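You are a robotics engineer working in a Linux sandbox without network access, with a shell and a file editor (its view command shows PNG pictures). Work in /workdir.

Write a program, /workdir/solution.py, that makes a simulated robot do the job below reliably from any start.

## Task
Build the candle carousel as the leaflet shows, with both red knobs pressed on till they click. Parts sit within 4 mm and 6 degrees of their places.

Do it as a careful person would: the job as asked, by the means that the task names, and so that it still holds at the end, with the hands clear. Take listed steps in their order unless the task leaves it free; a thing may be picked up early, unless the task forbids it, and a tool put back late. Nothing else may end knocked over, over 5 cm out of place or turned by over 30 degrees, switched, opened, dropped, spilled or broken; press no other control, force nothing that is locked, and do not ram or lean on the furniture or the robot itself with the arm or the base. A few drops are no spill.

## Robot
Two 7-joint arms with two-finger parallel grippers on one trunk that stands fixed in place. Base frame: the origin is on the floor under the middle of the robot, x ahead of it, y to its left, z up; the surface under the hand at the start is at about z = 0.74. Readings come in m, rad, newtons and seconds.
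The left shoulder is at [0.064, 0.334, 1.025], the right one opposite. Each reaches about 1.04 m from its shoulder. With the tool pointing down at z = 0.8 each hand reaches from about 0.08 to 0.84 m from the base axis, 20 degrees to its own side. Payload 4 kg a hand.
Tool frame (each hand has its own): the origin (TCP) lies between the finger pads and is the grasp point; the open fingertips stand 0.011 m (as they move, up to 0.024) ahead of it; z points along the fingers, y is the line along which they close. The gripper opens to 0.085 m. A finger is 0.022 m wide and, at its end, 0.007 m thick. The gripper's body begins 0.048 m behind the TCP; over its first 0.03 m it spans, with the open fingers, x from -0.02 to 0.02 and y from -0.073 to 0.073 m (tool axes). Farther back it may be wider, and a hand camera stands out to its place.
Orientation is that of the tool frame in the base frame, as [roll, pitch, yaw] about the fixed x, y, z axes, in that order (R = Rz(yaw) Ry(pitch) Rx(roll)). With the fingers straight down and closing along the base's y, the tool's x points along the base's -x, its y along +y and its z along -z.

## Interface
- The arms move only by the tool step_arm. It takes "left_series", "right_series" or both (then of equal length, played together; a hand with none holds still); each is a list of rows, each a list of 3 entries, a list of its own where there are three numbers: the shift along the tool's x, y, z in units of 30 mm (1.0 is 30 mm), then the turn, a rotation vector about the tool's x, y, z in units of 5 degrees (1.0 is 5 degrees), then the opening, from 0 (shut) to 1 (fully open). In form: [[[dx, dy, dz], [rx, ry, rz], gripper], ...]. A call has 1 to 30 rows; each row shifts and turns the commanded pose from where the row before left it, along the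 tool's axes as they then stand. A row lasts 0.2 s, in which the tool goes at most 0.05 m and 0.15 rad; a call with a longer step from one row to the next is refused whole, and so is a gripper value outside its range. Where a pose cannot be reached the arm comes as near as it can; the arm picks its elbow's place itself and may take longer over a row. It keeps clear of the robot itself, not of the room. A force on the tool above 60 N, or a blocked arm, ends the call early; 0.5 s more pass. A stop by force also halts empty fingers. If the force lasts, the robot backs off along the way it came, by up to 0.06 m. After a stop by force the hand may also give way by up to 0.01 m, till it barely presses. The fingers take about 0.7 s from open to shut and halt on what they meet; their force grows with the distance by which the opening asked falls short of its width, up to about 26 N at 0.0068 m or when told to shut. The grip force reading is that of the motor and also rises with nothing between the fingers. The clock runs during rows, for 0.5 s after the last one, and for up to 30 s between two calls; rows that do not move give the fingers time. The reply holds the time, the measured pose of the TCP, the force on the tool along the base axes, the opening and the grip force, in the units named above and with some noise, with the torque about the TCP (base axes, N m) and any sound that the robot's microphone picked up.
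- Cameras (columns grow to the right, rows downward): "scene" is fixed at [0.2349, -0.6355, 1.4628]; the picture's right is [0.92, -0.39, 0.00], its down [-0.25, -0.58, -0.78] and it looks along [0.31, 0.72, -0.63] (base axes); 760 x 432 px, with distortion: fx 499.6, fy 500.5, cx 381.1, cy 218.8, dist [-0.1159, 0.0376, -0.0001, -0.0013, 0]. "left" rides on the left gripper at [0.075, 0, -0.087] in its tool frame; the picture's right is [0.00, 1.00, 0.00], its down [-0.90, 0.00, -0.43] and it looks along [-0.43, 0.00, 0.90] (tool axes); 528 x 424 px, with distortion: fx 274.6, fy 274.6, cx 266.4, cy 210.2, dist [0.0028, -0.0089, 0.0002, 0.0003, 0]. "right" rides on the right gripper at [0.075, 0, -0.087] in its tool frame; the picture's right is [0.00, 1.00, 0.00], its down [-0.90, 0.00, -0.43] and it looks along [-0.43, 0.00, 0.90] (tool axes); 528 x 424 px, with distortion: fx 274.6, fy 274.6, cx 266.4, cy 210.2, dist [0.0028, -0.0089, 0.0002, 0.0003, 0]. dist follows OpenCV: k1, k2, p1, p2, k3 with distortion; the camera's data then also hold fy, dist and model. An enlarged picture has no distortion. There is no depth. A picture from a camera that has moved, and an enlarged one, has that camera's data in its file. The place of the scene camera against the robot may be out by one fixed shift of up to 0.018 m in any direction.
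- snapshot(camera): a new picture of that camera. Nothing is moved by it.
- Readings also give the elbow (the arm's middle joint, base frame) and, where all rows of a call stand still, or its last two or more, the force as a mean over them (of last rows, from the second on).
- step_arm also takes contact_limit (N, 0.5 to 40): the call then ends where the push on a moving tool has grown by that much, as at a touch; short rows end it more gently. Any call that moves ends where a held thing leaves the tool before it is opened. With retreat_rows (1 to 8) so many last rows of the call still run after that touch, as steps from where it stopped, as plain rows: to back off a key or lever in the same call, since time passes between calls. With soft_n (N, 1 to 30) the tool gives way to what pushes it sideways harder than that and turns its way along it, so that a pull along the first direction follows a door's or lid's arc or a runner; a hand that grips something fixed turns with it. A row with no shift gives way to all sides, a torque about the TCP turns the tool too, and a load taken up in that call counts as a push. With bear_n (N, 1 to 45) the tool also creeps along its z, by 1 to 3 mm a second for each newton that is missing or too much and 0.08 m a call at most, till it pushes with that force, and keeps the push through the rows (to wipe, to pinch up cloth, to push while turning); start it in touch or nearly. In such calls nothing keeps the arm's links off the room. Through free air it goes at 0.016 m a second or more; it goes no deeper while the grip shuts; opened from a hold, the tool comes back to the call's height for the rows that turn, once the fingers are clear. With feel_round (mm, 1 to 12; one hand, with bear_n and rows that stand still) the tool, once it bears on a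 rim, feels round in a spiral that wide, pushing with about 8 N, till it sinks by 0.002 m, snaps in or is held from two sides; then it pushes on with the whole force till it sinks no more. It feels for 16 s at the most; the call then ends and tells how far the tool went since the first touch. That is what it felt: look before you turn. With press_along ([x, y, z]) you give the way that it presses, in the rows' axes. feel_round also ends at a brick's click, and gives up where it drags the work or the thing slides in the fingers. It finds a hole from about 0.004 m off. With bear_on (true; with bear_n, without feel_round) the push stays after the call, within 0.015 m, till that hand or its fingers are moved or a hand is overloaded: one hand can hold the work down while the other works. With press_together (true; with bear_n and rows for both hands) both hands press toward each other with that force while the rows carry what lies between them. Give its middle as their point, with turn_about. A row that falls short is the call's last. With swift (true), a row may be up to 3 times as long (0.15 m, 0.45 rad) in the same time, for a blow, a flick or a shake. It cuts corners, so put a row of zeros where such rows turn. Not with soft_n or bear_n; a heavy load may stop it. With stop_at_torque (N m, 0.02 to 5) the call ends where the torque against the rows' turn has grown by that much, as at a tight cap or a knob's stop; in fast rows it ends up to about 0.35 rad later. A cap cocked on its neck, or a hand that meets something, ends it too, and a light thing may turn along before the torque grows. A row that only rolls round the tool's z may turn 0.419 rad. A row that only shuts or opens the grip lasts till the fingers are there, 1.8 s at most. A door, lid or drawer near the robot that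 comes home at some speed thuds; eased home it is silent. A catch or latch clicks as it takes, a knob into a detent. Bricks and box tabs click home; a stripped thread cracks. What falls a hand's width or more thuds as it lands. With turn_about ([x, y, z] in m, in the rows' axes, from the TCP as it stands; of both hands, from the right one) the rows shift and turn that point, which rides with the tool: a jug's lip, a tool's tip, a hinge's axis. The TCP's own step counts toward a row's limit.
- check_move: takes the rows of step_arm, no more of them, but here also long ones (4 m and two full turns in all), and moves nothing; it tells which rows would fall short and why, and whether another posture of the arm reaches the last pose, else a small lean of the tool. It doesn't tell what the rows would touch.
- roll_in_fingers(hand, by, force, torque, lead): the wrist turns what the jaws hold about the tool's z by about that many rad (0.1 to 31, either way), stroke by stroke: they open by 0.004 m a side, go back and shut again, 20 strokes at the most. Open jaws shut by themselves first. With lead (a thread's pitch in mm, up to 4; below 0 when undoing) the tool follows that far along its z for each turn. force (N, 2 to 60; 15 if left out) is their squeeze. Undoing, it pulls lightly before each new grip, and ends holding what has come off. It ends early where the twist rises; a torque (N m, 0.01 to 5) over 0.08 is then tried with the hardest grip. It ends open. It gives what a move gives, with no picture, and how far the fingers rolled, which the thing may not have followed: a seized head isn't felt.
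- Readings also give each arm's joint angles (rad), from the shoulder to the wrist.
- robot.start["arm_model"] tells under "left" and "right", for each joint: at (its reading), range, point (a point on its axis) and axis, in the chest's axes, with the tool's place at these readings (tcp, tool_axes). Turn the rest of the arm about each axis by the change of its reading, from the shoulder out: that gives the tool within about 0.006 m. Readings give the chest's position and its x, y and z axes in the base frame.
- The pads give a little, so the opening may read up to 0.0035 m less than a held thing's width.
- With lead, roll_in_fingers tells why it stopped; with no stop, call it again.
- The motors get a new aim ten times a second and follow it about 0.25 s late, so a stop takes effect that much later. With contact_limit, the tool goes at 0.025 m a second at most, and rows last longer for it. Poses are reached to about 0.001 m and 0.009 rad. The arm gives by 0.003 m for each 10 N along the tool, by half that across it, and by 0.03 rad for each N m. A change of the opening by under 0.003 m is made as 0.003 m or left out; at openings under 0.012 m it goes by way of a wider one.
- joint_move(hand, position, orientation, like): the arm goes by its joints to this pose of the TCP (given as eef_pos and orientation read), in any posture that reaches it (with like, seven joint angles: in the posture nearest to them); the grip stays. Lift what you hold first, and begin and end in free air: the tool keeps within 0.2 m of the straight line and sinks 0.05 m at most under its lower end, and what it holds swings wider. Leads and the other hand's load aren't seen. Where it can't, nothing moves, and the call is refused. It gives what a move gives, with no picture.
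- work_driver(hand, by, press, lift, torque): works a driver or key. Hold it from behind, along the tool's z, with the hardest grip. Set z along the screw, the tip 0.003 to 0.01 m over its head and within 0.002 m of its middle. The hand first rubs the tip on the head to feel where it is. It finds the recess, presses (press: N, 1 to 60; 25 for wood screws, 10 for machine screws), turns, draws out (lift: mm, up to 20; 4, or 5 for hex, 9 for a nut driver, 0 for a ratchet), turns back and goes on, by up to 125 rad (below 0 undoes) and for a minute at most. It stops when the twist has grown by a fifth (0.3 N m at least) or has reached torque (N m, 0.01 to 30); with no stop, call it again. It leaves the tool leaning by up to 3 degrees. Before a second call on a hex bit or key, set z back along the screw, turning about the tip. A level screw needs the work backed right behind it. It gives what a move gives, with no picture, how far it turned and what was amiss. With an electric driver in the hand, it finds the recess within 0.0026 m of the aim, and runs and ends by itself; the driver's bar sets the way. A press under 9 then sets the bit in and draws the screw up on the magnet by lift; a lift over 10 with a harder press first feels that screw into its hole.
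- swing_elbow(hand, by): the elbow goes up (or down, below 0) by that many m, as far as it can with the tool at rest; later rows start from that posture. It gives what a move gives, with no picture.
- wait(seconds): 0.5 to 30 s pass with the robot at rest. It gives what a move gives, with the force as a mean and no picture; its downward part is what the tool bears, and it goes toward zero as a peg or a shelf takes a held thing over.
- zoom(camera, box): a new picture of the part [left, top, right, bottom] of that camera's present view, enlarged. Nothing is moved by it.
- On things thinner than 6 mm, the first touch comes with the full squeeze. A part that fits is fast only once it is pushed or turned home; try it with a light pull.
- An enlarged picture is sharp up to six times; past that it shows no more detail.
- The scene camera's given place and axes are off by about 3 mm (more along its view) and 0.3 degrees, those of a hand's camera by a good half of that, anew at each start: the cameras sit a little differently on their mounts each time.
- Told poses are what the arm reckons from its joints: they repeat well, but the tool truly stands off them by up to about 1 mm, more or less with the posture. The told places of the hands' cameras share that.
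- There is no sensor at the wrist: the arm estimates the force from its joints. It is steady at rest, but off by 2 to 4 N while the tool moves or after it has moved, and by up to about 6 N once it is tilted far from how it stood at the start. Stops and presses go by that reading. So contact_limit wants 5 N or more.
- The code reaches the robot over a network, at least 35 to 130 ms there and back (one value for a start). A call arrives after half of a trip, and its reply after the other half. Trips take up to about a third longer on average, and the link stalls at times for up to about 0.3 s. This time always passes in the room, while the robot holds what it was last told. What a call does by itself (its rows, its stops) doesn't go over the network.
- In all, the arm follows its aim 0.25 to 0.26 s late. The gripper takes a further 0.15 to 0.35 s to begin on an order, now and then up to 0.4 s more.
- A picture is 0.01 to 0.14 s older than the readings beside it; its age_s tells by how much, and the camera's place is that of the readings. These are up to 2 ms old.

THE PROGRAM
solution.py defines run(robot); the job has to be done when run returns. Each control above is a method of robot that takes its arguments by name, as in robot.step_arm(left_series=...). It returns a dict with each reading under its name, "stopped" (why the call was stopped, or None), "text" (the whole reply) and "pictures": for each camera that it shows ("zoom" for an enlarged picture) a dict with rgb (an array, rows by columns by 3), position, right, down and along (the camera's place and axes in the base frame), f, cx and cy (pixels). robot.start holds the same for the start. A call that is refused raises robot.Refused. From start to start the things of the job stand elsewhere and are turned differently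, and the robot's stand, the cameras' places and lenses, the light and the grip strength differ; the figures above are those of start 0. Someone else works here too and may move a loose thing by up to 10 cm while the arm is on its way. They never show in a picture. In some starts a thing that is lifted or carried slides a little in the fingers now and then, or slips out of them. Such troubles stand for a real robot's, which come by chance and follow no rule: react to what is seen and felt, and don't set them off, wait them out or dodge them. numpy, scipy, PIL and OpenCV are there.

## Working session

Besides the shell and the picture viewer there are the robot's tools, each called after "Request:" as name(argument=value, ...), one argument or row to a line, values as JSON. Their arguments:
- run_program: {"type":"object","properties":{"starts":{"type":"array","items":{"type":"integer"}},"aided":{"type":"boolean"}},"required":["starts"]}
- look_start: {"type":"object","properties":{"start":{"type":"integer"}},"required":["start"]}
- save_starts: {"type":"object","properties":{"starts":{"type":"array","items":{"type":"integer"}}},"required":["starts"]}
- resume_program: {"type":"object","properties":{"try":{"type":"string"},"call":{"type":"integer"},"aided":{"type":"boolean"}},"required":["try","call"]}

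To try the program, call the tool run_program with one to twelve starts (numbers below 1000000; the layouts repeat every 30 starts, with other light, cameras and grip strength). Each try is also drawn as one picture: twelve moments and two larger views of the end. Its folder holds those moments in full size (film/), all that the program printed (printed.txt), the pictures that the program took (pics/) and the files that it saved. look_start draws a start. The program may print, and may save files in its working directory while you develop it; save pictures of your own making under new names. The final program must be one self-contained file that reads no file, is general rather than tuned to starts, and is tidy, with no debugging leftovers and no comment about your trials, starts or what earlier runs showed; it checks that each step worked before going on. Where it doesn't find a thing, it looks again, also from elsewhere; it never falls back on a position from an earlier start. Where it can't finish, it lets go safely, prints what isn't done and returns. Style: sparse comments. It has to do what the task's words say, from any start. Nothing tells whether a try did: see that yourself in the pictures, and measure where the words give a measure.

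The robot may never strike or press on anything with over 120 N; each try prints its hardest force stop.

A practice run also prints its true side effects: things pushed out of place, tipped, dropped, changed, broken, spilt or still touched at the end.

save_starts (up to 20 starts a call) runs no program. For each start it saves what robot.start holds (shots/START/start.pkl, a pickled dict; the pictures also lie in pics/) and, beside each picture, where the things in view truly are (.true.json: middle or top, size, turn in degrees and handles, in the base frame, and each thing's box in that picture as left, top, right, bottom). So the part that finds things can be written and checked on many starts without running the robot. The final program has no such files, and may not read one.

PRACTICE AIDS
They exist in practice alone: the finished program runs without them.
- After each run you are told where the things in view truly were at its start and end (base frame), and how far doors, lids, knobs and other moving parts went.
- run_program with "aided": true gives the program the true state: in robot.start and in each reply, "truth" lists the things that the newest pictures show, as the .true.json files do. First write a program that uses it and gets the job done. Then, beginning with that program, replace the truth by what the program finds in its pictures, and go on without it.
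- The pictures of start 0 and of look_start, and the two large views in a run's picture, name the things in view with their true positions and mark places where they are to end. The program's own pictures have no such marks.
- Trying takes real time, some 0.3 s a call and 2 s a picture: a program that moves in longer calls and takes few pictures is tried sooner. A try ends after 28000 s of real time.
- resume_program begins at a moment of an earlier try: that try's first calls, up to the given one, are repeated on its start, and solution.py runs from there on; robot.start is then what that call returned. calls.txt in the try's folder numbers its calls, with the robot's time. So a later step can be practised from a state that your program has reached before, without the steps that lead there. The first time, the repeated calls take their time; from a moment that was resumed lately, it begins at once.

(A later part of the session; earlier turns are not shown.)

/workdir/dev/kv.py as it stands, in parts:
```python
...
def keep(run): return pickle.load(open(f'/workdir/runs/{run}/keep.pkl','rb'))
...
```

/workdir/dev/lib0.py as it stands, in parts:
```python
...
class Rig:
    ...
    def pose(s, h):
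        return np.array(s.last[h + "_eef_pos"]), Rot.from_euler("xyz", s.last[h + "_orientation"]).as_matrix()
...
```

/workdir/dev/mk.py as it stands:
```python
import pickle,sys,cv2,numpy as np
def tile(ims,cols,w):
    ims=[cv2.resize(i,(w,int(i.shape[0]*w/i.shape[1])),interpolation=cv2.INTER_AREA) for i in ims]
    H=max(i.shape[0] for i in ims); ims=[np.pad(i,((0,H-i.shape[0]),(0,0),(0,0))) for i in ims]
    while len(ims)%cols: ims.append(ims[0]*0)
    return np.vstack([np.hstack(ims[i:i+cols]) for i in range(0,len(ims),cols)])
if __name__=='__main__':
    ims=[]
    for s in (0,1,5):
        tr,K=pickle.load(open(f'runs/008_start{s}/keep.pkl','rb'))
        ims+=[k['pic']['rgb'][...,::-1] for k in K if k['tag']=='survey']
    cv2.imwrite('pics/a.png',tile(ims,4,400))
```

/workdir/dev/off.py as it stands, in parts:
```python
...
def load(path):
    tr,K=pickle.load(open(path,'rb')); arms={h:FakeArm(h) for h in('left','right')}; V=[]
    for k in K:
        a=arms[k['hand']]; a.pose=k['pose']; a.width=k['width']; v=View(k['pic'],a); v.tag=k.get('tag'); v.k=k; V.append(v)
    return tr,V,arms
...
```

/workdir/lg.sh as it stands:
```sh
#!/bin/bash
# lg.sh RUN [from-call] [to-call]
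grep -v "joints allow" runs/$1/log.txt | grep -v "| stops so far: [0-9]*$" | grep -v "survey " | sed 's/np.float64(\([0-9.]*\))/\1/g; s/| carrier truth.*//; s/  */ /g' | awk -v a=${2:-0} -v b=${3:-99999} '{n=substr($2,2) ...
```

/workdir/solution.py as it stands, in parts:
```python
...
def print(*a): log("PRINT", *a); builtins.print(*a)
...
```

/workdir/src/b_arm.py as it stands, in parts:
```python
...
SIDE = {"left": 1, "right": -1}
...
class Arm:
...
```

Request:
run_program(
  starts=[0,1,2,3,5,6,7,8,9,10,13,14],
  aided=true,
)

```text
start 0: the program ran to its end; ended at 1146 s after 670 calls; force stops 0; side effects: none; picture: runs/013_start0/film.png
truly, at the start (base frame, m): carousel base middle [0.635, 0.185, 0.753], turned -92.0 degrees; carousel turntable middle [0.62, -0.061, 0.827], turned 144.0 degrees; turned fir tree middle [0.441, -0.051, 0.771], turned -47.0 degrees; turned snowman middle [0.677, -0.31, 0.769], turned 102.0 degrees; carousel pillar middle [0.7, -0.16, 0.825], turned -84.0 degrees; carousel pillar middle [0.706, -0.219, 0.825], turned -84.0 degrees; carousel bridge middle [0.516, 0.444, 0.745], turned -101.0 degrees; carousel fan middle [0.661, 0.4, 0.765], turned -90.0 degrees; carousel tealight middle [0.482, 0.228, 0.748], turned 108.0 degrees; carousel tealight middle [0.437, 0.362, 0.748], turned 79.0 degrees; ball knob middle [0.536, -0.084, 0.751], turned 133.0 degrees; ball knob middle [0.53, 0.036, 0.751], turned -23.0 degrees
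truly, at the end (base frame, m): carousel base middle [0.636, 0.185, 0.753], turned -92.0 degrees; carousel turntable middle [0.636, 0.185, 0.84], turned -90.0 degrees; turned fir tree middle [0.665, 0.185, 0.8], turned -76.0 degrees; turned snowman middle [0.605, 0.185, 0.798], turned -90.0 degrees; carousel pillar middle [0.639, 0.26, 0.823], turned -76.0 degrees; carousel pillar middle [0.633, 0.11, 0.823], turned -52.0 degrees; carousel bridge middle [0.635, 0.185, 0.885], turned -92.0 degrees; carousel fan middle [0.675, 0.465, 0.765], turned -87.0 degrees; carousel tealight middle [0.573, 0.135, 0.768], turned 125.0 degrees; carousel tealight middle [0.576, 0.24, 0.768], turned 69.0 degrees; ball knob middle [0.633, 0.11, 0.901], turned 148.0 degrees; ball knob middle [0.639, 0.26, 0.901], turned 31.0 degrees
truly, parts that move: brown pizza box right side turns from 90 (shut) to 0 (open) degrees: 0 at the start, 0 to 0 on the way, 0 at the end; brown pizza box right lid wing turns from 90 (shut) to 0 (open) degrees: 0 at the start, 0 to 0 on the way, 0 at the end
the knob does not sit right; trying again
the knob does not sit right; trying again
the knob does not sit right; trying again
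the knob does not sit right; trying again
the knob does not sit right; trying again
the carousel is not where it was; trying again
the fan is not where it was expected; trying again
the carousel is not where it was; trying again
the carousel is not where it was; trying again
the carousel is not where it was; trying again
there is no way to take hold of the fan
Not finished: there is no way to take hold of the fan

start 1: the program ran to its end; ended at 455 s after 251 calls; force stops 0; side effects: none; picture: runs/013_start1/film.png
truly, at the start (base frame, m): carousel base middle [0.639, -0.077, 0.753], turned -92.0 degrees; carousel turntable middle [0.564, -0.399, 0.832], turned -91.0 degrees; turned fir tree middle [0.441, -0.522, 0.771], turned 138.0 degrees; turned snowman middle [0.555, -0.226, 0.769], turned 175.0 degrees; carousel pillar middle [0.686, -0.383, 0.825], turned -87.0 degrees; carousel pillar middle [0.689, -0.443, 0.825], turned -87.0 degrees; carousel bridge middle [0.463, 0.265, 0.745], turned 50.0 degrees; carousel fan middle [0.648, 0.183, 0.765], turned -92.0 degrees; carousel tealight middle [0.479, -0.058, 0.748], turned 63.0 degrees; carousel tealight middle [0.423, -0.229, 0.748], turned 86.0 degrees; ball knob middle [0.612, -0.482, 0.751], turned 117.0 degrees; ball knob middle [0.43, -0.412, 0.751], turned -44.0 degrees; carousel leaflet middle [0.866, 0.206, 0.873], turned -90.0 degrees; spindle block middle [0.684, -0.353, 0.751], turned -87.0 degrees
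truly, at the end (base frame, m): carousel base middle [0.638, -0.078, 0.753], turned -92.0 degrees; carousel turntable middle [0.638, -0.078, 0.84], turned 89.0 degrees; turned fir tree middle [0.669, -0.078, 0.8], turned -91.0 degrees; turned snowman middle [0.608, -0.077, 0.798], turned -93.0 degrees; carousel pillar middle [0.505, -0.304, 0.75], turned -97.0 degrees; carousel pillar middle [0.688, -0.443, 0.825], turned -87.0 degrees; carousel bridge middle [0.463, 0.265, 0.745], turned 50.0 degrees; carousel fan middle [0.648, 0.183, 0.765], turned -92.0 degrees; carousel tealight middle [0.577, -0.022, 0.771], turned 47.0 degrees; carousel tealight middle [0.575, -0.128, 0.768], turned 87.0 degrees; ball knob middle [0.612, -0.482, 0.751], turned 117.0 degrees; ball knob middle [0.43, -0.412, 0.751], turned -44.0 degrees; spindle block middle [0.684, -0.353, 0.751], turned -87.0 degrees
truly, parts that move: brown pizza box right side turns from 90 (shut) to 0 (open) degrees: 0 at the start, 0 to 0 on the way, 0 at the end; brown pizza box right back ear turns from 90 (shut) to 0 (open) degrees: 0 at the start, 0 to 0 on the way, 0 at the end
the tealight does not sit right; trying again
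the pillar has slipped out of the fingers; trying again
the left hand finds no free way; trying again
the left hand finds no free way; trying again
the left hand finds no free way; trying again
the left hand finds no free way; trying again
the left hand finds no free way
Not finished: the left hand finds no free way

start 2: the program ran to its end; ended at 734 s after 415 calls; force stops 0; side effects: none; picture: runs/013_start2/film.png
truly, at the start (base frame, m): carousel base middle [0.636, 0.14, 0.753], turned -90.0 degrees; carousel turntable middle [0.512, -0.109, 0.827], turned 104.0 degrees; turned fir tree middle [0.436, 0.154, 0.771], turned -88.0 degrees; turned snowman middle [0.482, -0.278, 0.769], turned 98.0 degrees; carousel pillar middle [0.633, -0.163, 0.825], turned -67.0 degrees; carousel pillar middle [0.657, -0.219, 0.825], turned -67.0 degrees; carousel bridge middle [0.505, 0.355, 0.745], turned -119.0 degrees; carousel fan middle [0.632, 0.575, 0.765], turned -90.0 degrees; carousel tealight middle [0.479, 0.063, 0.748], turned -24.0 degrees; carousel tealight middle [0.432, 0.212, 0.748], turned -62.0 degrees; ball knob middle [0.423, -0.039, 0.751], turned 169.0 degrees; ball knob middle [0.631, -0.29, 0.751], turned -87.0 degrees; spindle block middle [0.621, -0.136, 0.751], turned -67.0 degrees; box leaflet middle [0.861, -0.08, 0.873], turned 90.0 degrees; carousel leaflet middle [0.879, 0.38, 0.873], turned -90.0 degrees
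truly, at the end (base frame, m): carousel base middle [0.636, 0.14, 0.753], turned -90.0 degrees; carousel turntable middle [0.636, 0.139, 0.84], turned 89.0 degrees; turned fir tree middle [0.667, 0.139, 0.8], turned -163.0 degrees; turned snowman middle [0.605, 0.14, 0.798], turned -93.0 degrees; carousel pillar middle [0.633, -0.163, 0.825], turned -67.0 degrees; carousel pillar middle [0.657, -0.219, 0.825], turned -67.0 degrees; carousel bridge middle [0.505, 0.355, 0.745], turned -119.0 degrees; carousel fan middle [0.632, 0.575, 0.765], turned -90.0 degrees; carousel tealight middle [0.572, 0.087, 0.771], turned -18.0 degrees; carousel tealight middle [0.573, 0.192, 0.768], turned -63.0 degrees; ball knob middle [0.423, -0.039, 0.751], turned 169.0 degrees; ball knob middle [0.631, -0.29, 0.751], turned -87.0 degrees
truly, parts that move: brown pizza box right back ear turns from 90 (shut) to 0 (open) degrees: 0 at the start, 0 to 0 on the way, 0 at the end
the tealight does not sit right; trying again
the tealight is not where it was expected; trying again
the tealight is not seen; trying again
the tealight is not seen; trying again
the tealight is not seen; trying again
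the tealight is not seen
Not finished: the tealight is not seen

start 3: the program ran to its end; ended at 1071 s after 636 calls; force stops 0; side effects: none; picture: runs/013_start3/film.png
truly, at the start (base frame, m): carousel base middle [0.622, 0.106, 0.753], turned -86.0 degrees; carousel turntable middle [0.684, -0.121, 0.842], turned -59.0 degrees; turned fir tree middle [0.44, -0.063, 0.771], turned 11.0 degrees; turned snowman middle [0.538, -0.258, 0.769], turned -62.0 degrees; carousel pillar middle [0.686, -0.211, 0.825], turned -89.0 degrees; carousel pillar middle [0.688, -0.271, 0.825], turned -89.0 degrees; carousel bridge middle [0.495, 0.262, 0.745], turned -177.0 degrees; carousel fan middle [0.681, 0.336, 0.765], turned -180.0 degrees; carousel tealight middle [0.536, 0.338, 0.748], turned 95.0 degrees; carousel tealight middle [0.479, -0.152, 0.748], turned -165.0 degrees; ball knob middle [0.539, -0.089, 0.751], turned -39.0 degrees; ball knob middle [0.455, -0.232, 0.751], turned 124.0 degrees; spindle block middle [0.686, -0.181, 0.751], turned -89.0 degrees; carousel leaflet middle [0.887, 0.323, 0.873], turned -89.0 degrees
truly, at the end (base frame, m): carousel base middle [0.623, 0.106, 0.753], turned -86.0 degrees; carousel turntable middle [0.623, 0.106, 0.84], turned 94.0 degrees; turned fir tree middle [0.653, 0.108, 0.8], turned -45.0 degrees; carousel pillar middle [0.617, 0.18, 0.823], turned -72.0 degrees; carousel bridge middle [0.623, 0.106, 0.885], turned 94.0 degrees; carousel fan middle [0.455, 0.192, 0.765], turned 12.0 degrees; carousel tealight middle [0.557, 0.154, 0.768], turned 74.0 degrees; carousel tealight middle [0.564, 0.049, 0.768], turned -146.0 degrees; ball knob middle [0.617, 0.18, 0.901],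 turned -17.0 degrees; ball knob middle [0.628, 0.031, 0.901], turned 113.0 degrees
truly, parts that move: brown pizza box right lid wing turns from 90 (shut) to 0 (open) degrees: 0 at the start, 0 to 0 on the way, 0 at the end; brown pizza box right side turns from 90 (shut) to 0 (open) degrees: 0 at the start, 0 to 0 on the way, 0 at the end
the carousel is not where it was; trying again
the knob does not sit right; trying again
the knob does not sit right; trying again
the knob does not sit right; trying again
the knob does not sit right; trying again
the carousel is not where it was; trying again
the carousel is not where it was; trying again
the fan has slipped out of the fingers; trying again
the fan is not where it was expected; trying again
the fan is not where it was expected; trying again
the fan is not where it was expected
Not finished: the fan is not where it was expected

start 5: the program ran to its end; ended at 509 s after 278 calls; force stops 0; side effects: none; picture: runs/013_start5/film.png
truly, at the start (base frame, m): carousel base middle [0.607, -0.064, 0.753], turned 86.0 degrees; carousel turntable middle [0.596, -0.26, 0.827], turned 161.0 degrees; turned fir tree middle [0.606, -0.355, 0.771], turned -177.0 degrees; turned snowman middle [0.443, -0.148, 0.769], turned -44.0 degrees; carousel pillar middle [0.702, -0.377, 0.825], turned -91.0 degrees; carousel pillar middle [0.701, -0.437, 0.825], turned -91.0 degrees; carousel bridge middle [0.465, 0.228, 0.745], turned 117.0 degrees; carousel fan middle [0.65, 0.279, 0.765], turned -121.0 degrees; carousel tealight middle [0.657, 0.119, 0.748], turned -83.0 degrees; carousel tealight middle [0.452, -0.233, 0.748], turned 41.0 degrees; ball knob middle [0.674, -0.515, 0.751],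 turned 160.0 degrees; ball knob middle [0.511, -0.398, 0.751], turned -176.0 degrees; spindle block middle [0.702, -0.347, 0.751], turned -91.0 degrees
truly, at the end (base frame, m): carousel base middle [0.606, -0.065, 0.753], turned 87.0 degrees; carousel turntable middle [0.606, -0.065, 0.84], turned -97.0 degrees; turned fir tree middle [0.576, -0.061, 0.8], turned -111.0 degrees; turned snowman middle [0.636, -0.068, 0.798], turned 82.0 degrees; carousel pillar middle [0.702, -0.377, 0.825], turned -91.0 degrees; carousel pillar middle [0.701, -0.437, 0.825], turned -91.0 degrees; carousel bridge middle [0.465, 0.228, 0.745], turned 117.0 degrees; carousel fan middle [0.65, 0.279, 0.765], turned -121.0 degrees; carousel tealight middle [0.672, -0.016, 0.768], turned -81.0 degrees; carousel tealight middle [0.665, -0.12, 0.768], turned 50.0 degrees; ball knob middle [0.674, -0.515, 0.751], turned 160.0 degrees; ball knob middle [0.511, -0.398, 0.751], turned -176.0 degrees; spindle block middle [0.702, -0.347, 0.751], turned -91.0 degrees
truly, parts that move: brown pizza box right back ear turns from 90 (shut) to 0 (open) degrees: 0 at the start, 0 to 0 on the way, 0 at the end; brown pizza box right side turns from 90 (shut) to 0 (open) degrees: 0 at the start, 0 to 0 on the way, 0 at the end
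the tealight does not sit right; trying again
the tealight has moved; trying again
the tealight does not sit right; trying again
the tealight does not sit right; trying again
the tealight has moved; trying again
the fingers missed the tealight
Not finished: the fingers missed the tealight

start 6: the program ran to its end; ended at 619 s after 351 calls; force stops 0; side effects: none; picture: runs/013_start6/film.png
truly, at the start (base frame, m): carousel base middle [0.626, 0.018, 0.753], turned -92.0 degrees; carousel turntable middle [0.585, -0.217, 0.832], turned -88.0 degrees; turned fir tree middle [0.551, -0.422, 0.771], turned 53.0 degrees; turned snowman middle [0.506, -0.336, 0.769], turned -175.0 degrees; carousel pillar middle [0.696, -0.28, 0.825], turned -92.0 degrees; carousel pillar middle [0.694, -0.34, 0.825], turned -92.0 degrees; carousel bridge middle [0.481, 0.445, 0.745], turned 99.0 degrees; carousel fan middle [0.647, 0.323, 0.765], turned -157.0 degrees; carousel tealight middle [0.444, 0.303, 0.748], turned 121.0 degrees; carousel tealight middle [0.511, -0.13, 0.748], turned 1.0 degrees; ball knob middle [0.426, -0.202, 0.751], turned -19.0 degrees; ball knob middle [0.588, -0.322, 0.751], turned 150.0 degrees; spindle block middle [0.697, -0.25, 0.751], turned -92.0 degrees; carousel leaflet middle [0.888, 0.264, 0.873], turned -91.0 degrees
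truly, at the end (base frame, m): carousel base middle [0.626, 0.019, 0.753], turned -92.0 degrees; carousel turntable middle [0.626, 0.019, 0.84], turned 87.0 degrees; turned fir tree middle [0.656, 0.017, 0.8], turned 137.0 degrees; carousel pillar middle [0.629, 0.093, 0.823], turned -50.0 degrees; carousel pillar middle [0.623, -0.056, 0.823], turned -64.0 degrees; carousel bridge middle [0.626, 0.019, 0.885], turned 88.0 degrees; carousel fan middle [0.626, 0.019, 0.939], turned 179.0 degrees; carousel tealight middle [0.566, 0.073, 0.768], turned 102.0 degrees; carousel tealight middle [0.561, -0.034, 0.772], turned 12.0 degrees; ball knob middle [0.629, 0.093, 0.901], turned 10.0 degrees; ball knob middle [0.623, -0.056, 0.901], turned 169.0 degrees; spindle block middle [0.697, -0.25, 0.751], turned -92.0 degrees
truly, parts that move: brown pizza box right back ear turns from 90 (shut) to 0 (open) degrees: 0 at the start, 0 to 0 on the way, 0 at the end; brown pizza box right lid wing turns from 90 (shut) to 0 (open) degrees: 0 at the start, 0 to 0 on the way, 0 at the end
the knob is not where it was expected; trying again

start 7: the program ran to its end; ended at 679 s after 402 calls; force stops 0; side effects: none; picture: runs/013_start7/film.png
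truly, at the start (base frame, m): carousel base middle [0.614, -0.021, 0.753], turned -4.0 degrees; carousel turntable middle [0.648, -0.519, 0.832], turned 127.0 degrees; turned fir tree middle [0.67, -0.186, 0.771], turned 73.0 degrees; turned snowman middle [0.593, -0.2, 0.769], turned 96.0 degrees; carousel pillar middle [0.66, -0.365, 0.825], turned -90.0 degrees; carousel pillar middle [0.66, -0.425, 0.825], turned -90.0 degrees; carousel bridge middle [0.449, 0.208, 0.745], turned -112.0 degrees; carousel fan middle [0.631, 0.249, 0.765], turned -27.0 degrees; carousel tealight middle [0.42, -0.032, 0.748], turned -162.0 degrees; carousel tealight middle [0.467, -0.2, 0.748], turned 85.0 degrees; ball knob middle [0.513, -0.396, 0.751], turned 96.0 degrees; ball knob middle [0.575, -0.365, 0.751], turned -107.0 degrees; spindle block middle [0.66, -0.335, 0.751], turned -90.0 degrees; carousel leaflet middle [0.879, 0.209, 0.873], turned -89.0 degrees; box leaflet middle [0.861, -0.28, 0.873], turned 90.0 degrees
truly, at the end (base frame, m): carousel base middle [0.614, -0.021, 0.753], turned -4.0 degrees; carousel turntable middle [0.614, -0.021, 0.84], turned -4.0 degrees; turned fir tree middle [0.616, 0.009, 0.8], turned -50.0 degrees; turned snowman middle [0.612, -0.052, 0.798], turned 4.0 degrees; carousel pillar middle [0.539, -0.016, 0.823], turned -49.0 degrees; carousel pillar middle [0.688, -0.026, 0.823], turned -66.0 degrees; carousel bridge middle [0.613, -0.021, 0.885], turned 176.0 degrees; carousel fan middle [0.631, 0.249, 0.765], turned -27.0 degrees; carousel tealight middle [0.558, -0.08, 0.768], turned -153.0 degrees; carousel tealight middle [0.662, -0.086, 0.768], turned 96.0 degrees; ball knob middle [0.688, -0.026, 0.902], turned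 155.0 degrees; ball knob middle [0.539, -0.016, 0.901], turned -64.0 degrees; spindle block middle [0.66, -0.335, 0.751], turned -90.0 degrees
truly, parts that move: brown pizza box right back ear turns from 90 (shut) to 0 (open) degrees: 0 at the start, 0 to 0 on the way, 0 at the end; brown pizza box right side turns from 90 (shut) to 0 (open) degrees: 0 at the start, 0 to 0 on the way, 0 at the end
the turntable is not where it was expected; trying again
the turntable has slipped out of the fingers; trying again
the tealight does not sit right; trying again
the tealight does not sit right; trying again
the tealight does not sit right; trying again
a knob is out of reach; trying again
a knob is out of reach; trying again
a knob is out of reach; trying again
a knob is out of reach; trying again
a knob is out of reach; trying again
a knob is out of reach
Not finished: a knob is out of reach

start 8: the program ran to its end; ended at 713 s after 403 calls; force stops 0; side effects: none; picture: runs/013_start8/film.png
truly, at the start (base frame, m): carousel base middle [0.635, 0.1, 0.753], turned -90.0 degrees; carousel turntable middle [0.477, -0.345, 0.832], turned 159.0 degrees; turned fir tree middle [0.645, -0.387, 0.771], turned 77.0 degrees; turned snowman middle [0.41, -0.027, 0.769], turned 53.0 degrees; carousel pillar middle [0.688, -0.189, 0.825], turned -89.0 degrees; carousel pillar middle [0.688, -0.249, 0.825], turned -89.0 degrees; carousel bridge middle [0.577, 0.506, 0.745], turned 27.0 degrees; carousel fan middle [0.633, 0.338, 0.765], turned -84.0 degrees; carousel tealight middle [0.542, -0.124, 0.748], turned -38.0 degrees; carousel tealight middle [0.483, 0.089, 0.748], turned 171.0 degrees; ball knob middle [0.452, -0.103, 0.751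], turned 20.0 degrees; ball knob middle [0.603, -0.105, 0.751], turned 130.0 degrees; spindle block middle [0.687, -0.159, 0.751], turned -89.0 degrees; box leaflet middle [0.861, -0.13, 0.873], turned 90.0 degrees; carousel leaflet middle [0.889, 0.323, 0.873], turned -91.0 degrees
truly, at the end (base frame, m): carousel base middle [0.635, 0.1, 0.753], turned -90.0 degrees; carousel turntable middle [0.635, 0.1, 0.84], turned -90.0 degrees; turned fir tree middle [0.666, 0.1, 0.8], turned -60.0 degrees; turned snowman middle [0.605, 0.1, 0.798], turned -91.0 degrees; carousel pillar middle [0.635, 0.175, 0.823], turned -93.0 degrees; carousel pillar middle [0.635, 0.024, 0.823], turned -59.0 degrees; carousel bridge middle [0.635, 0.1, 0.885], turned -90.0 degrees; carousel fan middle [0.636, 0.1, 0.939], turned -89.0 degrees; carousel tealight middle [0.574, 0.048, 0.768], turned -24.0 degrees; carousel tealight middle [0.574, 0.154, 0.771], turned 171.0 degrees; ball knob middle [0.635, 0.175, 0.901], turned 46.0 degrees; ball knob middle [0.635, 0.024, 0.901], turned 146.0 degrees
truly, parts that move: brown pizza box right back ear turns from 90 (shut) to 0 (open) degrees: 0 at the start, 0 to 0 on the way, 0 at the end; brown pizza box right lid wing turns from 90 (shut) to 0 (open) degrees: 0 at the start, 0 to 0 on the way, 0 at the end
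the carousel is not where it was; trying again

start 9: the program ran to its end; ended at 777 s after 448 calls; force stops 0; side effects: none; picture: runs/013_start9/film.png
truly, at the start (base frame, m): carousel base middle [0.629, -0.034, 0.753], turned -86.0 degrees; carousel turntable middle [0.585, -0.224, 0.827], turned 80.0 degrees; turned fir tree middle [0.456, -0.081, 0.771], turned 129.0 degrees; turned snowman middle [0.501, -0.264, 0.769], turned 51.0 degrees; carousel pillar middle [0.665, -0.357, 0.825], turned -86.0 degrees; carousel pillar middle [0.67, -0.417, 0.825], turned -86.0 degrees; carousel bridge middle [0.478, 0.308, 0.745], turned 81.0 degrees; carousel fan middle [0.651, 0.26, 0.765], turned -107.0 degrees; carousel tealight middle [0.44, 0.079, 0.748], turned -34.0 degrees; carousel tealight middle [0.536, -0.43, 0.748], turned 162.0 degrees; ball knob middle [0.452, -0.15, 0.751], turned -151.0 degrees; ball knob middle [0.537, -0.489, 0.751], turned -59.0 degrees; spindle block middle [0.663, -0.327, 0.751], turned -86.0 degrees; carousel leaflet middle [0.877, 0.199, 0.873], turned -90.0 degrees
truly, at the end (base frame, m): carousel base middle [0.629, -0.034, 0.753], turned -86.0 degrees; carousel turntable middle [0.629, -0.033, 0.84], turned 94.0 degrees; turned fir tree middle [0.659, -0.032, 0.8], turned -62.0 degrees; turned snowman middle [0.599, -0.035, 0.798], turned -85.0 degrees; carousel pillar middle [0.624, 0.041, 0.823], turned -51.0 degrees; carousel pillar middle [0.634, -0.109, 0.823], turned -50.0 degrees; carousel bridge middle [0.629, -0.033, 0.885], turned 94.0 degrees; carousel fan middle [0.629, -0.034, 0.939], turned -130.0 degrees; carousel tealight middle [0.563, 0.014, 0.768], turned -37.0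 degrees; carousel tealight middle [0.571, -0.089, 0.768], turned -172.0 degrees; ball knob middle [0.624, 0.041, 0.901], turned -158.0 degrees; ball knob middle [0.634, -0.109, 0.901], turned -26.0 degrees; spindle block middle [0.663, -0.327, 0.751], turned -86.0 degrees
the tealight does not sit right; trying again
the tealight is not where it was expected; trying again
the knob does not sit right; trying again
the knob does not sit right; trying again

start 10: the program ran to its end; ended at 630 s after 354 calls; force stops 0; side effects: none; picture: runs/013_start10/film.png
truly, at the start (base frame, m): carousel base middle [0.634, 0.049, 0.753], turned -88.0 degrees; carousel turntable middle [0.578, -0.164, 0.828], turned 151.0 degrees; turned fir tree middle [0.432, 0.005, 0.771], turned 177.0 degrees; turned snowman middle [0.494, -0.391, 0.769], turned -98.0 degrees; carousel pillar middle [0.663, -0.249, 0.825], turned -84.0 degrees; carousel pillar middle [0.67, -0.309, 0.825], turned -84.0 degrees; carousel bridge middle [0.504, 0.422, 0.745], turned -64.0 degrees; carousel fan middle [0.659, 0.386, 0.765], turned -90.0 degrees; carousel tealight middle [0.573, 0.229, 0.748], turned 57.0 degrees; carousel tealight middle [0.549, -0.272, 0.748], turned -142.0 degrees; ball knob middle [0.46, -0.312, 0.751], turned -23.0 degrees; ball knob middle [0.582, -0.402, 0.751], turned -121.0 degrees; spindle block middle [0.66, -0.22, 0.751], turned -84.0 degrees; box leaflet middle [0.861, -0.18, 0.873], turned 90.0 degrees; carousel leaflet middle [0.873, 0.259, 0.873], turned -92.0 degrees
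truly, at the end (base frame, m): carousel base middle [0.634, 0.049, 0.753], turned -88.0 degrees; carousel turntable middle [0.634, 0.049, 0.84], turned 92.0 degrees; turned fir tree middle [0.664, 0.049, 0.8], turned 104.0 degrees; turned snowman middle [0.604, 0.047, 0.798], turned -88.0 degrees; carousel pillar middle [0.631, 0.124, 0.823], turned -47.0 degrees; carousel pillar middle [0.637, -0.026, 0.823], turned -56.0 degrees; carousel bridge middle [0.634, 0.048, 0.885], turned -88.0 degrees; carousel fan middle [0.634, 0.048, 0.939], turned -133.0 degrees; carousel tealight middle [0.571, 0.099, 0.768], turned 43.0 degrees; carousel tealight middle [0.575, -0.005, 0.768], turned -123.0 degrees; ball knob middle [0.631, 0.124, 0.901], turned 11.0 degrees; ball knob middle [0.637, -0.026, 0.901], turned -88.0 degrees; spindle block middle [0.66, -0.22, 0.751], turned -84.0 degrees
truly, parts that move: brown pizza box right back ear turns from 90 (shut) to 0 (open) degrees: 0 at the start, 0 to 0 on the way, 0 at the end; brown pizza box right front ear turns from 90 (shut) to 0 (open) degrees: -0 at the start, -0 to -0 on the way, -0 at the end
the fan is not where it was expected; trying again

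start 13: the program ran to its end; ended at 724 s after 388 calls; force stops 0; side effects: whirl light0 broken; picture: runs/013_start13/film.png
truly, at the start (base frame, m): carousel base middle [0.627, 0.093, 0.753], turned -88.0 degrees; carousel turntable middle [0.534, -0.164, 0.827], turned 120.0 degrees; turned fir tree middle [0.41, -0.321, 0.771], turned -99.0 degrees; turned snowman middle [0.458, -0.218, 0.769], turned 40.0 degrees; carousel pillar middle [0.654, -0.255, 0.825], turned -86.0 degrees; carousel pillar middle [0.657, -0.315, 0.825], turned -86.0 degrees; carousel bridge middle [0.5, 0.362, 0.745], turned 78.0 degrees; carousel fan middle [0.651, 0.324, 0.765], turned 4.0 degrees; carousel tealight middle [0.437, 0.226, 0.748], turned -54.0 degrees; carousel tealight middle [0.442, 0.12, 0.748], turned 9.0 degrees; ball knob middle [0.532, -0.336, 0.751], turned 141.0 degrees; ball knob middle [0.557, -0.244, 0.751], turned 158.0 degrees; spindle block middle [0.652, -0.225, 0.751], turned -86.0 degrees; box leaflet middle [0.861, -0.13, 0.873], turned 90.0 degrees
truly, at the end (base frame, m): carousel base middle [0.627, 0.093, 0.753], turned -88.0 degrees; carousel turntable middle [0.627, 0.093, 0.84], turned -88.0 degrees; turned fir tree middle [0.658, 0.094, 0.8], turned -159.0 degrees; turned snowman middle [0.597, 0.092, 0.798], turned -90.0 degrees; carousel pillar middle [0.654, -0.255, 0.825], turned -86.0 degrees; carousel pillar middle [0.657, -0.315, 0.825], turned -86.0 degrees; carousel bridge middle [0.5, 0.362, 0.745], turned 78.0 degrees; carousel fan middle [0.651, 0.324, 0.765], turned 4.0 degrees; carousel tealight middle [0.56, 0.144, 0.772], turned -70.0 degrees; carousel tealight middle [0.442, 0.12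, 0.748], turned 9.0 degrees; ball knob middle [0.532, -0.336, 0.751], turned 141.0 degrees; ball knob middle [0.557, -0.244, 0.751], turned 158.0 degrees; spindle block middle [0.652, -0.225, 0.751], turned -86.0 degrees
truly, parts that move: brown pizza box right back ear turns from 90 (shut) to 0 (open) degrees: 0 at the start, 0 to 0 on the way, 0 at the end
the turntable is not where it was expected; trying again
the snowman is not where it was expected; trying again
the tealight does not sit right; trying again
the tealight is not where it was expected; trying again
the tealight is not seen; trying again
the tealight is not seen; trying again
the tealight is not seen; trying again
the tealight is not seen
Not finished: the tealight is not seen

start 14: the program ran to its end; ended at 403 s after 197 calls; force stops 0; side effects: none; picture: runs/013_start14/film.png
truly, at the start (base frame, m): carousel base middle [0.594, 0.009, 0.753], turned -86.0 degrees; carousel turntable middle [0.564, -0.231, 0.827], turned -145.0 degrees; turned fir tree middle [0.725, -0.388, 0.771], turned 156.0 degrees; turned snowman middle [0.393, -0.254, 0.769], turned -46.0 degrees; carousel pillar middle [0.656, -0.341, 0.825], turned -88.0 degrees; carousel pillar middle [0.658, -0.401, 0.825], turned -88.0 degrees; carousel bridge middle [0.474, 0.204, 0.745], turned 145.0 degrees; carousel fan middle [0.655, 0.285, 0.765], turned -90.0 degrees; carousel tealight middle [0.423, 0.061, 0.748], turned 51.0 degrees; carousel tealight middle [0.468, -0.229, 0.748], turned 130.0 degrees; ball knob middle [0.595, -0.476, 0.751], turned 10.0 degrees; ball knob middle [0.545, -0.432, 0.751], turned 59.0 degrees; spindle block middle [0.655, -0.311, 0.751], turned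 -88.0 degrees; box leaflet middle [0.861, -0.23, 0.873], turned 90.0 degrees
truly, at the end (base frame, m): carousel base middle [0.594, 0.009, 0.753], turned -86.0 degrees; carousel turntable middle [0.594, 0.009, 0.84], turned -41.0 degrees; turned fir tree middle [0.725, -0.388, 0.771], turned 156.0 degrees; turned snowman middle [0.574, -0.013, 0.798], turned -40.0 degrees; carousel pillar middle [0.656, -0.341, 0.825], turned -88.0 degrees; carousel pillar middle [0.658, -0.401, 0.825], turned -88.0 degrees; carousel bridge middle [0.474, 0.204, 0.745], turned 145.0 degrees; carousel fan middle [0.655, 0.285, 0.765], turned -90.0 degrees; carousel tealight middle [0.423, 0.061, 0.748], turned 51.0 degrees; carousel tealight middle [0.468, -0.229, 0.748], turned 130.0 degrees; ball knob middle [0.595, -0.476, 0.751], turned 10.0 degrees; ball knob middle [0.545, -0.432, 0.751], turned 59.0 degrees; spindle block middle [0.655, -0.311, 0.751], turned -88.0 degrees
there is no way to take hold of the tree; trying again
there is no way to take hold of the tree; trying again
there is no way to take hold of the tree; trying again
there is no way to take hold of the tree; trying again
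there is no way to take hold of the tree; trying again
there is no way to take hold of the tree
Not finished: there is no way to take hold of the tree
```

```bash
cd /workdir; for s in 13 5 2; do echo == $s; W=200 ./lg.sh 013_start$s | awk '/plan tealight/{f=1} /plan pillar/{f=0} f' | grep -v "plan\|creep False off \[[ -]*[01]\.[0-9]* *-\?[01]\.[0-9]* *-\?[01]\.[0-9]* *\]" | head -42; done
```

```text
== 13
 337.4 #168 confirm tealight 0.95 moved [ 0.7 -0.6 -0. ] 1.6 deg truth d[ 0.4 0.7 -0. ] tilt 0.0/0 yaw 1/-54
 343.1 #172 jaws 0.0 -> 34.3 dF [-0.5 -0.1 0.8]
 349.3 #177 measure tealight [0.94, 0.98, 0.98] in hand [-3.7 0.1 5.3] [ 0.1 -1.9 -0.3] carrier [ 0.4 -0.3 0.1] -0.2 off seat [ 5. -0.5 23.2] truth d[ 5.9 -0.2 -4.7] tilt 2.0/0 yaw -13/-69 
 350.8 #179 measure tealight [0.98, 0.96, 0.91] in hand [-0.2 0.3 0. ] [-0. -0.1 -0.1] carrier [0. 0.3 0.2] 0.1 off seat [-0.3 -0.6 12.6] truth d[ 5.9 -0.1 -4.1] tilt 0.2/2 yaw -13/-69 
 354.6 #182 jaws 51.0 -> 50.8 dF [-0.1 0. 0.1]
 356.8 #185 confirm tealight 0.71 moved [-3.8 -0.8 -1.6] 4.4 deg truth d[ 0.9 -0.2 -5.2] tilt 4.4/13 yaw -13/-70
 356.8 #185 ! seat the tealight does not sit right 
 356.8 #185 PRINT the tealight does not sit right; trying again
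 376.6 #194 look_round False tealight [561.5 143.9 758.8] truth d[ 0.9 -0.2 -5.2] tilt 4.4/13 yaw -13/-70
 376.6 #194 ! confirm the tealight is not where it was expected [0.57, 0.57]
 376.6 #194 ! seat the tealight is not where it was expected 
 376.6 #194 PRINT the tealight is not where it was expected; trying again
 450.9 #244 SURVEY changed: [('tealight', 'MISSING')] views 69
 450.9 #244 ! accept the tealight is not seen 
 450.9 #244 PRINT the tealight is not seen; trying again
 540.0 #294 SURVEY changed: [('tealight', 'MISSING')] views 93
 540.0 #294 ! accept the tealight is not seen 
 540.0 #294 PRINT the tealight is not seen; trying again
 623.4 #338 SURVEY changed: [('tealight', 'MISSING')] views 117
 623.4 #338 ! accept the tealight is not seen 
 623.4 #338 PRINT the tealight is not seen; trying again
 705.1 #386 SURVEY changed: [('tealight', 'MISSING')] views 141
 705.1 #386 ! accept the tealight is not seen 
 705.1 #386 PRINT the tealight is not seen
 705.1 #386 PRINT Not finished: the tealight is not seen
 723.8 #388 END cpu 200
== 5
 332.6 #166 confirm tealight 0.91 moved [-0.6 0.4 0. ] 0.2 deg truth d[ 1.1 -1.3 0. ] tilt 0.0/0 yaw 1/41
 338.5 #170 jaws 0.0 -> 37.2 dF [-0.1 -0.4 0.8]
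 345.6 #175 measure tealight [0.98, 0.98, 0.99] in hand [-1.3 0.8 1.7] [ 0.3 -1.4 0.1] carrier [-0.3 0.5 -0.7] -0.1 off seat [-0.7 0.7 26.9] truth d[ 0.5 0.4 -1.2] tilt 1.4/0 yaw 11/51 
 347.2 #177 measure tealight [0.98, 0.98, 0.9] in hand [0.1 0.2 0.4] [ 0. 0. -0.] carrier [-0. -0.3 0.1] -0.0 off seat [ 0.2 -0.5 13. ] truth d[ 0.3 0.1 -2.1] tilt 0.2/1 yaw 11/51 
 351.2 #180 jaws 51.0 -> 50.7 dF [ 0.3 -0.4 -0.4]
 354.0 #183 confirm tealight 0.94 moved [-0.1 0.2 -0.4] 0.7 deg truth d[ 1. -1.2 -0.4] tilt 0.2/0 yaw 12/50
 354.0 #183 SEATED tealight
 368.4 #189 confirm tealight 1.0 moved [-1. 0.7 0. ] 0.6 deg truth d[ 1. -0.7 0. ] tilt 0.0/0 yaw -1/-83
 374.3 #193 jaws 0.0 -> 36.3 dF [-0.5 0. -0.6]
 379.5 #197 measure tealight [1.0, 1.0, 0.97] in hand [-2.9 0. 3.9] [0.1 0.4 0.4] carrier [0.1 0.3 0.9] 0.4 off seat [ 0.4 -0.8 22.3] truth d[ 1.2 -0.6 -2.8] tilt 0.5/0 yaw -4/-89 
 380.7 #199 measure tealight [1.0, 1.0, 0.96] in hand [ 0.3 0.1 -0.9] [-0. -1.7 -0.2] carrier [ 0.1 -0.2 0. ] 0.2 off seat [-0.3 0.5 14.2] truth d[ 1.6 -0.4 -0.8] tilt 1.6/1 yaw -3/-89 
 384.7 #202 jaws 51.0 -> 51.3 dF [ 0.1 -0.1 0.1]
 387.1 #205 confirm tealight 1.0 moved [ 0.2 -0.4 -2.2] 7.3 deg truth d[ 1. -1.1 -1.2] tilt 7.2/0 yaw -2/-89
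 387.1 #205 ! seat the tealight does not sit right 
 387.1 #205 PRINT the tealight does not sit right; trying again
 398.7 #209 confirm tealight 0.92 moved [ 0.4 -5.8 -2.7] 5.6 deg truth d[ 2.1 -6.9 -3.9] tilt 2.2/0 yaw -4/-89
 398.7 #209 ! seat the tealight has moved 
 398.7 #209 PRINT the tealight has moved; trying again
 406.3 #213 confirm tealight 1.0 moved [-0.5 3.9 3.3] 7.0 deg truth d[ 1.9 -3.2 -0.6] tilt 0.6/0 yaw 2/-89
 412.4 #217 jaws 0.0 -> 36.3 dF [0.7 0.3 1.4]
 418.0 #222 measure tealight [0.9, 0.93, 0.81] in hand [-0.6 -0.1 -2.4] [ 0.2 -3.4 -1.6] carrier [ 0.9 0.3 -0.4] -0.5 off seat [-1.6 0.5 30.6] truth d[ 1.6 -1.9 1.2] tilt 3.6/0 yaw 13/-80 
 419.6 #224 measure tealight [0.75, 0.92, 0.82] in hand [-0.3 -0.4 2.9] [-0.2 3.6 1.3] carrier [-0.6 0.5 -0.3] -0.2 off seat [ 0.3 -1.5 11.2] truth d[ 0.9 -3.7 -0.5] tilt 3.7/4 yaw 10/-82 
 422.8 #226 creep False off [ 0.2 -0.5 2.6] dF [-0.7 0.1 3.7]
 425.2 #229 measure tealight [0.84, 0.86, 0.82] in hand [ 0. 0.2 -0.3] [-0. 2.7 0.3] carrier [ 0.6 -0.4 -0.2] 0.3 off seat [-0. 1.1 13.7] truth d[ 2.1 -3.1 -0.2] tilt 2.9/3 yaw 11/-81 
 429.2 #232 jaws 51.0 -> 51.3 dF [-1.7 2.5 -2.5]
 432.0 #235 confirm tealight 0.97 moved [ 0.7 -3.2 -1.6] 0.2 deg truth d[ 2.8 -6. -1.5] tilt 0.1/0 yaw 11/-81
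 432.0 #235 ! seat the tealight does not sit right 
 432.0 #235 PRINT the tealight does not sit right; trying again
 446.8 #241 confirm tealight 0.84 moved [-2.4 2.6 -0. ] 1.1 deg truth d[ 0.4 -3.3 -1.5] tilt 0.1/0 yaw 12/-81
 452.8 #245 jaws 0.0 -> 36.0 dF [-0.1 -1.1 4.8]
 457.8 #250 measure tealight [0.95, 0.95, 0.97] in hand [-1.2 0. 1.8] [-0.8 0.3 -0. ] carrier [-1. -0.4 -0.3] 0.1 off seat [ 0.8 -1.1 26.5] truth d[-0.4 -4.3 -2.7] tilt 0.8/0 yaw 11/-82 
 459.4 #252 measure tealight [0.95, 0.91, 0.98] in hand [-0.2 0.2 -0.2] [-0.8 0.4 -0. ] carrier [-0.1 -0.1 0.2] 0.0 off seat [ 0.1 0.3 13. ] truth d[-0.2 -3.9 -2.9] tilt 1.0/1 yaw 11/-82 
 463.4 #255 jaws 51.0 -> 51.3 dF [ 0.2 0.5 -0.2]
 466.1 #258 confirm tealight 1.0 moved [-1.3 -2.5 -4.8] 3.4 deg truth d[ 0. -4.9 -4.7] tilt 3.4/0 yaw 11/-81
 466.1 #258 ! seat the tealight does not sit right 
 466.1 #258 PRINT the tealight does not sit right; trying again
 481.4 #264 confirm tealight 1.0 moved [ 2.4 4.3 -0.5] 8.0 deg truth d[ 1.5 -1.2 -5.1] tilt 6.1/0 yaw 8/-81
 481.4 #264 ! seat the tealight has moved 
 481.4 #264 PRINT the tealight has moved; trying again
 489.9 #268 confirm tealight 1.0 moved [-2. 1.1 -4.2] 7.5 deg truth d[-0.4 1. -9.4] tilt 4.1/0 yaw 7/-81
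 496.6 #272 jaws 0.0 -> 45.3 dF [ 0.2 -0.1 0.9]
 498.7 #273 jaws 51.0 -> 51.3 dF [-2. -2.9 -2.9]
== 2
 317.9 #159 confirm tealight 1.0 moved [ 0.4 -0.4 0. ] 0.3 deg truth d[-1.6 1.4 -0. ] tilt 0.0/0 yaw -1/-62
 323.9 #163 jaws 0.0 -> 36.8 dF [-0.1 0.1 0.4]
 329.1 #167 measure tealight [0.98, 0.98, 0.97] in hand [-1.3 0.1 2. ] [-0.2 0.7 0. ] carrier [ 0.3 0.4 -0.1] 0.1 off seat [ 0.1 -1.4 25.8] truth d[-1. 0.2 -2.3] tilt 0.6/0 yaw 0/-61 
 330.7 #169 measure tealight [1.0, 1.0, 0.98] in hand [-0.1 0. -0.9] [-0.4 -0.3 0. ] carrier [ 0.2 -0.2 -0.1] -0.0 off seat [-0.2 0.5 13.4] truth d[-1.3 1.1 -0.8] tilt 0.6/1 yaw 0/-61 
 334.6 #172 jaws 51.0 -> 50.8 dF [-0.7 0.9 -0.3]
 337.4 #175 confirm tealight 1.0 moved [-0.3 0.5 0.1] 1.8 deg truth d[-1.2 2.3 -0.1] tilt 1.8/0 yaw 0/-63
 337.4 #175 SEATED tealight
 350.8 #180 confirm tealight 0.81 moved [-0.1 -0.1 0. ] 0.6 deg truth d[-1.8 2.1 0. ] tilt 0.0/0 yaw -0/-24
 356.6 #184 jaws 0.0 -> 37.2 dF [ 0.4 -0.2 -0.5]
 362.6 #189 measure tealight [1.0, 1.0, 0.93] in hand [-2. 0.6 2.5] [ 0.2 -1.7 -0.3] carrier [-0.7 0.3 0. ] 0.0 off seat [ 1. 3.3 25.6] truth d[-1.4 4.9 -1.5] tilt 2.0/0 yaw 15/-8 
 364.2 #191 measure tealight [0.96, 0.96, 0.95] in hand [ 0.1 0.2 -0.4] [-0.1 0.3 0.1] carrier [ 0.1 -0.1 0.2] 0.0 off seat [-0.3 -0.2 13. ] truth d[-1.5 4.7 -1.9] tilt 0.4/2 yaw 15/-8 
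 368.1 #194 jaws 51.0 -> 50.8 dF [-2.7 0.3 -1.4]
 370.9 #197 confirm tealight 0.8 moved [ 0.5 -0.3 1.6] 7.3 deg truth d[-1.8 2.6 -1.2] tilt 6.9/10 yaw 13/-5
 370.9 #197 ! seat the tealight does not sit right 
 370.9 #197 PRINT the tealight does not sit right; trying again
 378.3 #201 confirm tealight 0.98 moved [-0.2 -0.1 1.1] 4.2 deg truth d[-1.6 2. -0.1] tilt 10.5/10 yaw 13/-5
 384.7 #205 jaws 0.0 -> 37.6 dF [-0.2 -0.1 0.2]
 390.5 #210 measure tealight [0.96, 0.96, 0.99] in hand [-1.3 0.5 2.5] [-0. -2.1 0.1] carrier [ 0. 0.3 -0.2] 0.1 off seat [ 1.2 1.1 26.4] truth d[-0.2 3. -1.7] tilt 2.1/0 yaw -0/-19 
 392.1 #212 measure tealight [0.92, 0.92, 0.91] in hand [ 0.2 0.1 -0.4] [-0.2 0.7 0.4] carrier [-0.1 -0. 0.2] -0.0 off seat [-0.2 0.4 12.6] truth d[-0.4 3.4 -1.3] tilt 0.5/2 yaw -0/-18 
 395.8 #215 jaws 51.0 -> 50.8 dF [ 1.1 -1.6 -2.3]
 403.9 #222 look_round False tealight [571.7 90. 760.1] truth d[-0.3 3. -2.9] tilt 0.0/10 yaw 0/-18
 403.9 #222 ! confirm the tealight is not where it was expected [0.59, 0.58]
 403.9 #222 ! seat the tealight is not where it was expected 
 403.9 #222 PRINT the tealight is not where it was expected; trying again
 476.7 #272 SURVEY changed: [('tealight', 'MISSING')] views 71
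 476.7 #272 ! accept the tealight is not seen 
 476.7 #272 PRINT the tealight is not seen; trying again
 558.3 #320 SURVEY changed: [('tealight', 'MISSING')] views 95
 558.3 #320 ! accept the tealight is not seen 
 558.3 #320 PRINT the tealight is not seen; trying again
 639.3 #367 SURVEY changed: [('tealight', 'MISSING')] views 119
 639.3 #367 ! accept the tealight is not seen 
 639.3 #367 PRINT the tealight is not seen; trying again
 719.5 #414 SURVEY changed: [('tealight', 'MISSING')] views 143
 719.5 #414 ! accept the tealight is not seen 
 719.5 #414 PRINT the tealight is not seen
 719.5 #414 PRINT Not finished: the tealight is not seen
 733.8 #415 END cpu 169
```

```bash
cd /workdir && cat > dev/x_tea.py <<'E'

GRIPS = {}
def run(robot):
    np.set_printoptions(precision=1, suppress=True, linewidth=200)
    arms = [Arm(robot, n) for n in SIDE]
    arm = min(arms, key=lambda a: a.pose[2, 3])
    n = arm.name
    def go(o, rows=1):
        r = robot.step_arm(**{n + "_series": [[[0, 0, 0], [0, 0, 0], o / 85]] * rows}); return r
    for o in (41, 39, 38.5, 38, 37.5, 37, 36.5):
        go(46); r = go(o); w = [r[n + "_width"]]; f = [r[n + "_grasp_force"]]
        for _ in range(3):
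            r = robot.wait(seconds=0.5); w.append(r[n + "_width"]); f.append(r[n + "_grasp_force"])
        print(o, np.array(w) * 1000, np.array(f))
        robot.zoom(camera=n, box=[176, 215, 356, 360])
    r = robot.step_arm(**{n + "_series": [[[0, 0, -0.3], [0, 0, 0], 36.5 / 85]] * 3})
    print(r[n + "_width"], r[n + "_grasp_force"])
    robot.zoom(camera=n, box=[176, 215, 356, 360])
E
cat src/a_geom.py src/b_arm.py dev/x_tea.py > solution.py; grep -h "jaws 0.0" runs/013_start*/log.txt | awk '{print $6}' | sort -n | awk '$1>30' | tr '\n' ' '; grep -c . runs/013_start13/calls.txt; ./lg.sh 013_start13 168 173
```

```text
34.3 36.0 36.0 36.3 36.3 36.4 36.7 36.7 36.7 36.7 36.7 36.8 36.9 37.1 37.1 37.1 37.1 37.1 37.1 37.1 37.2 37.2 37.2 37.2 37.2 37.5 37.6 37.6 37.7 45.3 388
 337.4 #168 confirm tealight 0.95 moved [ 0.7 -0.6 -0. ] 1.6 deg truth d[ 0.4 0.7 -0. ] tilt 0.0/0 yaw 1/-54
 340.1 #170 creep False off [-0.1 0.1 -0.8] dF [-0.4 0.3 0. ]
 341.2 #171 creep False off [-0.8 -0.3 -0.6] dF [ 0.6 -0.6 -0.4]
 343.1 #172 jaws 0.0 -> 34.3 dF [-0.5 -0.1 0.8]
```

Request:
resume_program(
  try="013_start13",
  call=171,
)

```text
start 13: the program ran to its end; ended at 380 s after 44 calls; force stops 0; side effects: whirl light0 is still touched; picture: runs/014_start13/film.png
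truly, at the start (base frame, m): carousel base middle [0.627, 0.093, 0.753], turned -88.0 degrees; carousel turntable middle [0.534, -0.164, 0.827], turned 120.0 degrees; turned fir tree middle [0.41, -0.321, 0.771], turned -99.0 degrees; turned snowman middle [0.458, -0.218, 0.769], turned 40.0 degrees; carousel pillar middle [0.654, -0.255, 0.825], turned -86.0 degrees; carousel pillar middle [0.657, -0.315, 0.825], turned -86.0 degrees; carousel bridge middle [0.5, 0.362, 0.745], turned 78.0 degrees; carousel fan middle [0.651, 0.324, 0.765], turned 4.0 degrees; carousel tealight middle [0.437, 0.226, 0.748], turned -54.0 degrees; carousel tealight middle [0.442, 0.12, 0.748], turned 9.0 degrees; ball knob middle [0.532, -0.336, 0.751], turned 141.0 degrees; ball knob middle [0.557, -0.244, 0.751], turned 158.0 degrees; spindle block middle [0.652, -0.225, 0.751], turned -86.0 degrees; box leaflet middle [0.861, -0.13, 0.873], turned 90.0 degrees
truly, at the end (base frame, m): carousel base middle [0.627, 0.093, 0.753], turned -88.0 degrees; carousel turntable middle [0.627, 0.093, 0.84], turned -88.0 degrees; turned fir tree middle [0.658, 0.094, 0.8], turned -159.0 degrees; turned snowman middle [0.597, 0.092, 0.798], turned -90.0 degrees; carousel pillar middle [0.654, -0.255, 0.825], turned -86.0 degrees; carousel pillar middle [0.657, -0.315, 0.825], turned -86.0 degrees; carousel bridge middle [0.5, 0.362, 0.745], turned 78.0 degrees; carousel fan middle [0.651, 0.324, 0.765], turned 4.0 degrees; carousel tealight middle [0.43, 0.226, 0.775], turned -54.0 degrees; carousel tealight middle [0.442, 0.12, 0.748], turned 9.0 degrees; ball knob middle [0.532, -0.336, 0.751], turned 141.0 degrees; ball knob middle [0.557, -0.244, 0.751], turned 158.0 degrees
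truly, parts that move: brown pizza box right back ear turns from 90 (shut) to 0 (open) degrees: 0 at the start, 0 to 0 on the way, 0 at the end
41 [41.1 41.1 41.1 41.1] [0.1 0.  0.1 0.1]
39 [39.2 39.2 39.2 39.2] [0. 0. 0. 0.]
38.5 [38.5 38.5 38.5 38.5] [0. 0. 0. 0.]
38 [38.5 38.5 38.5 38.5] [0.1 0.1 0.1 0. ]
37.5 [37.2 37.2 37.2 37.2] [0.5 0.8 0.1 0.1]
37 [37.2 37.2 37.2 37.2] [0.1 0.1 0.1 0. ]
36.5 [37.2 37.2 37.2 37.2] [2.1 2.4 2.7 2.1]
0.0372 1.9
```

```bash
cd /workdir && ls runs/014_start13/pics | head -30; python3 - <<'E'
import cv2,glob,numpy as np,sys
sys.path.insert(0,'dev')
from mk import tile
fs=sorted(glob.glob('runs/014_start13/pics/*zoom*.png'))[-8:]
ims=[cv2.imread(f) for f in fs]
import pickle
K=pickle.load(open('runs/013_start13/keep.pkl','rb'))
ims=[ims[0],ims[-2],ims[-1]]+[cv2.imdecode(k['pic']['rgb'],1)[...,::-1].copy() for k in K if k['n'] in (179,185,190,194)]
cv2.imwrite('pics/a.png',tile(ims[:6],3,520))
E
```

```text
209_zoom.json
209_zoom.png
215_zoom.json
215_zoom.png
222_zoom.json
222_zoom.png
228_zoom.json
228_zoom.png
234_zoom.json
234_zoom.png
240_zoom.json
240_zoom.png
247_zoom.json
247_zoom.png
249_zoom.json
249_zoom.png
```

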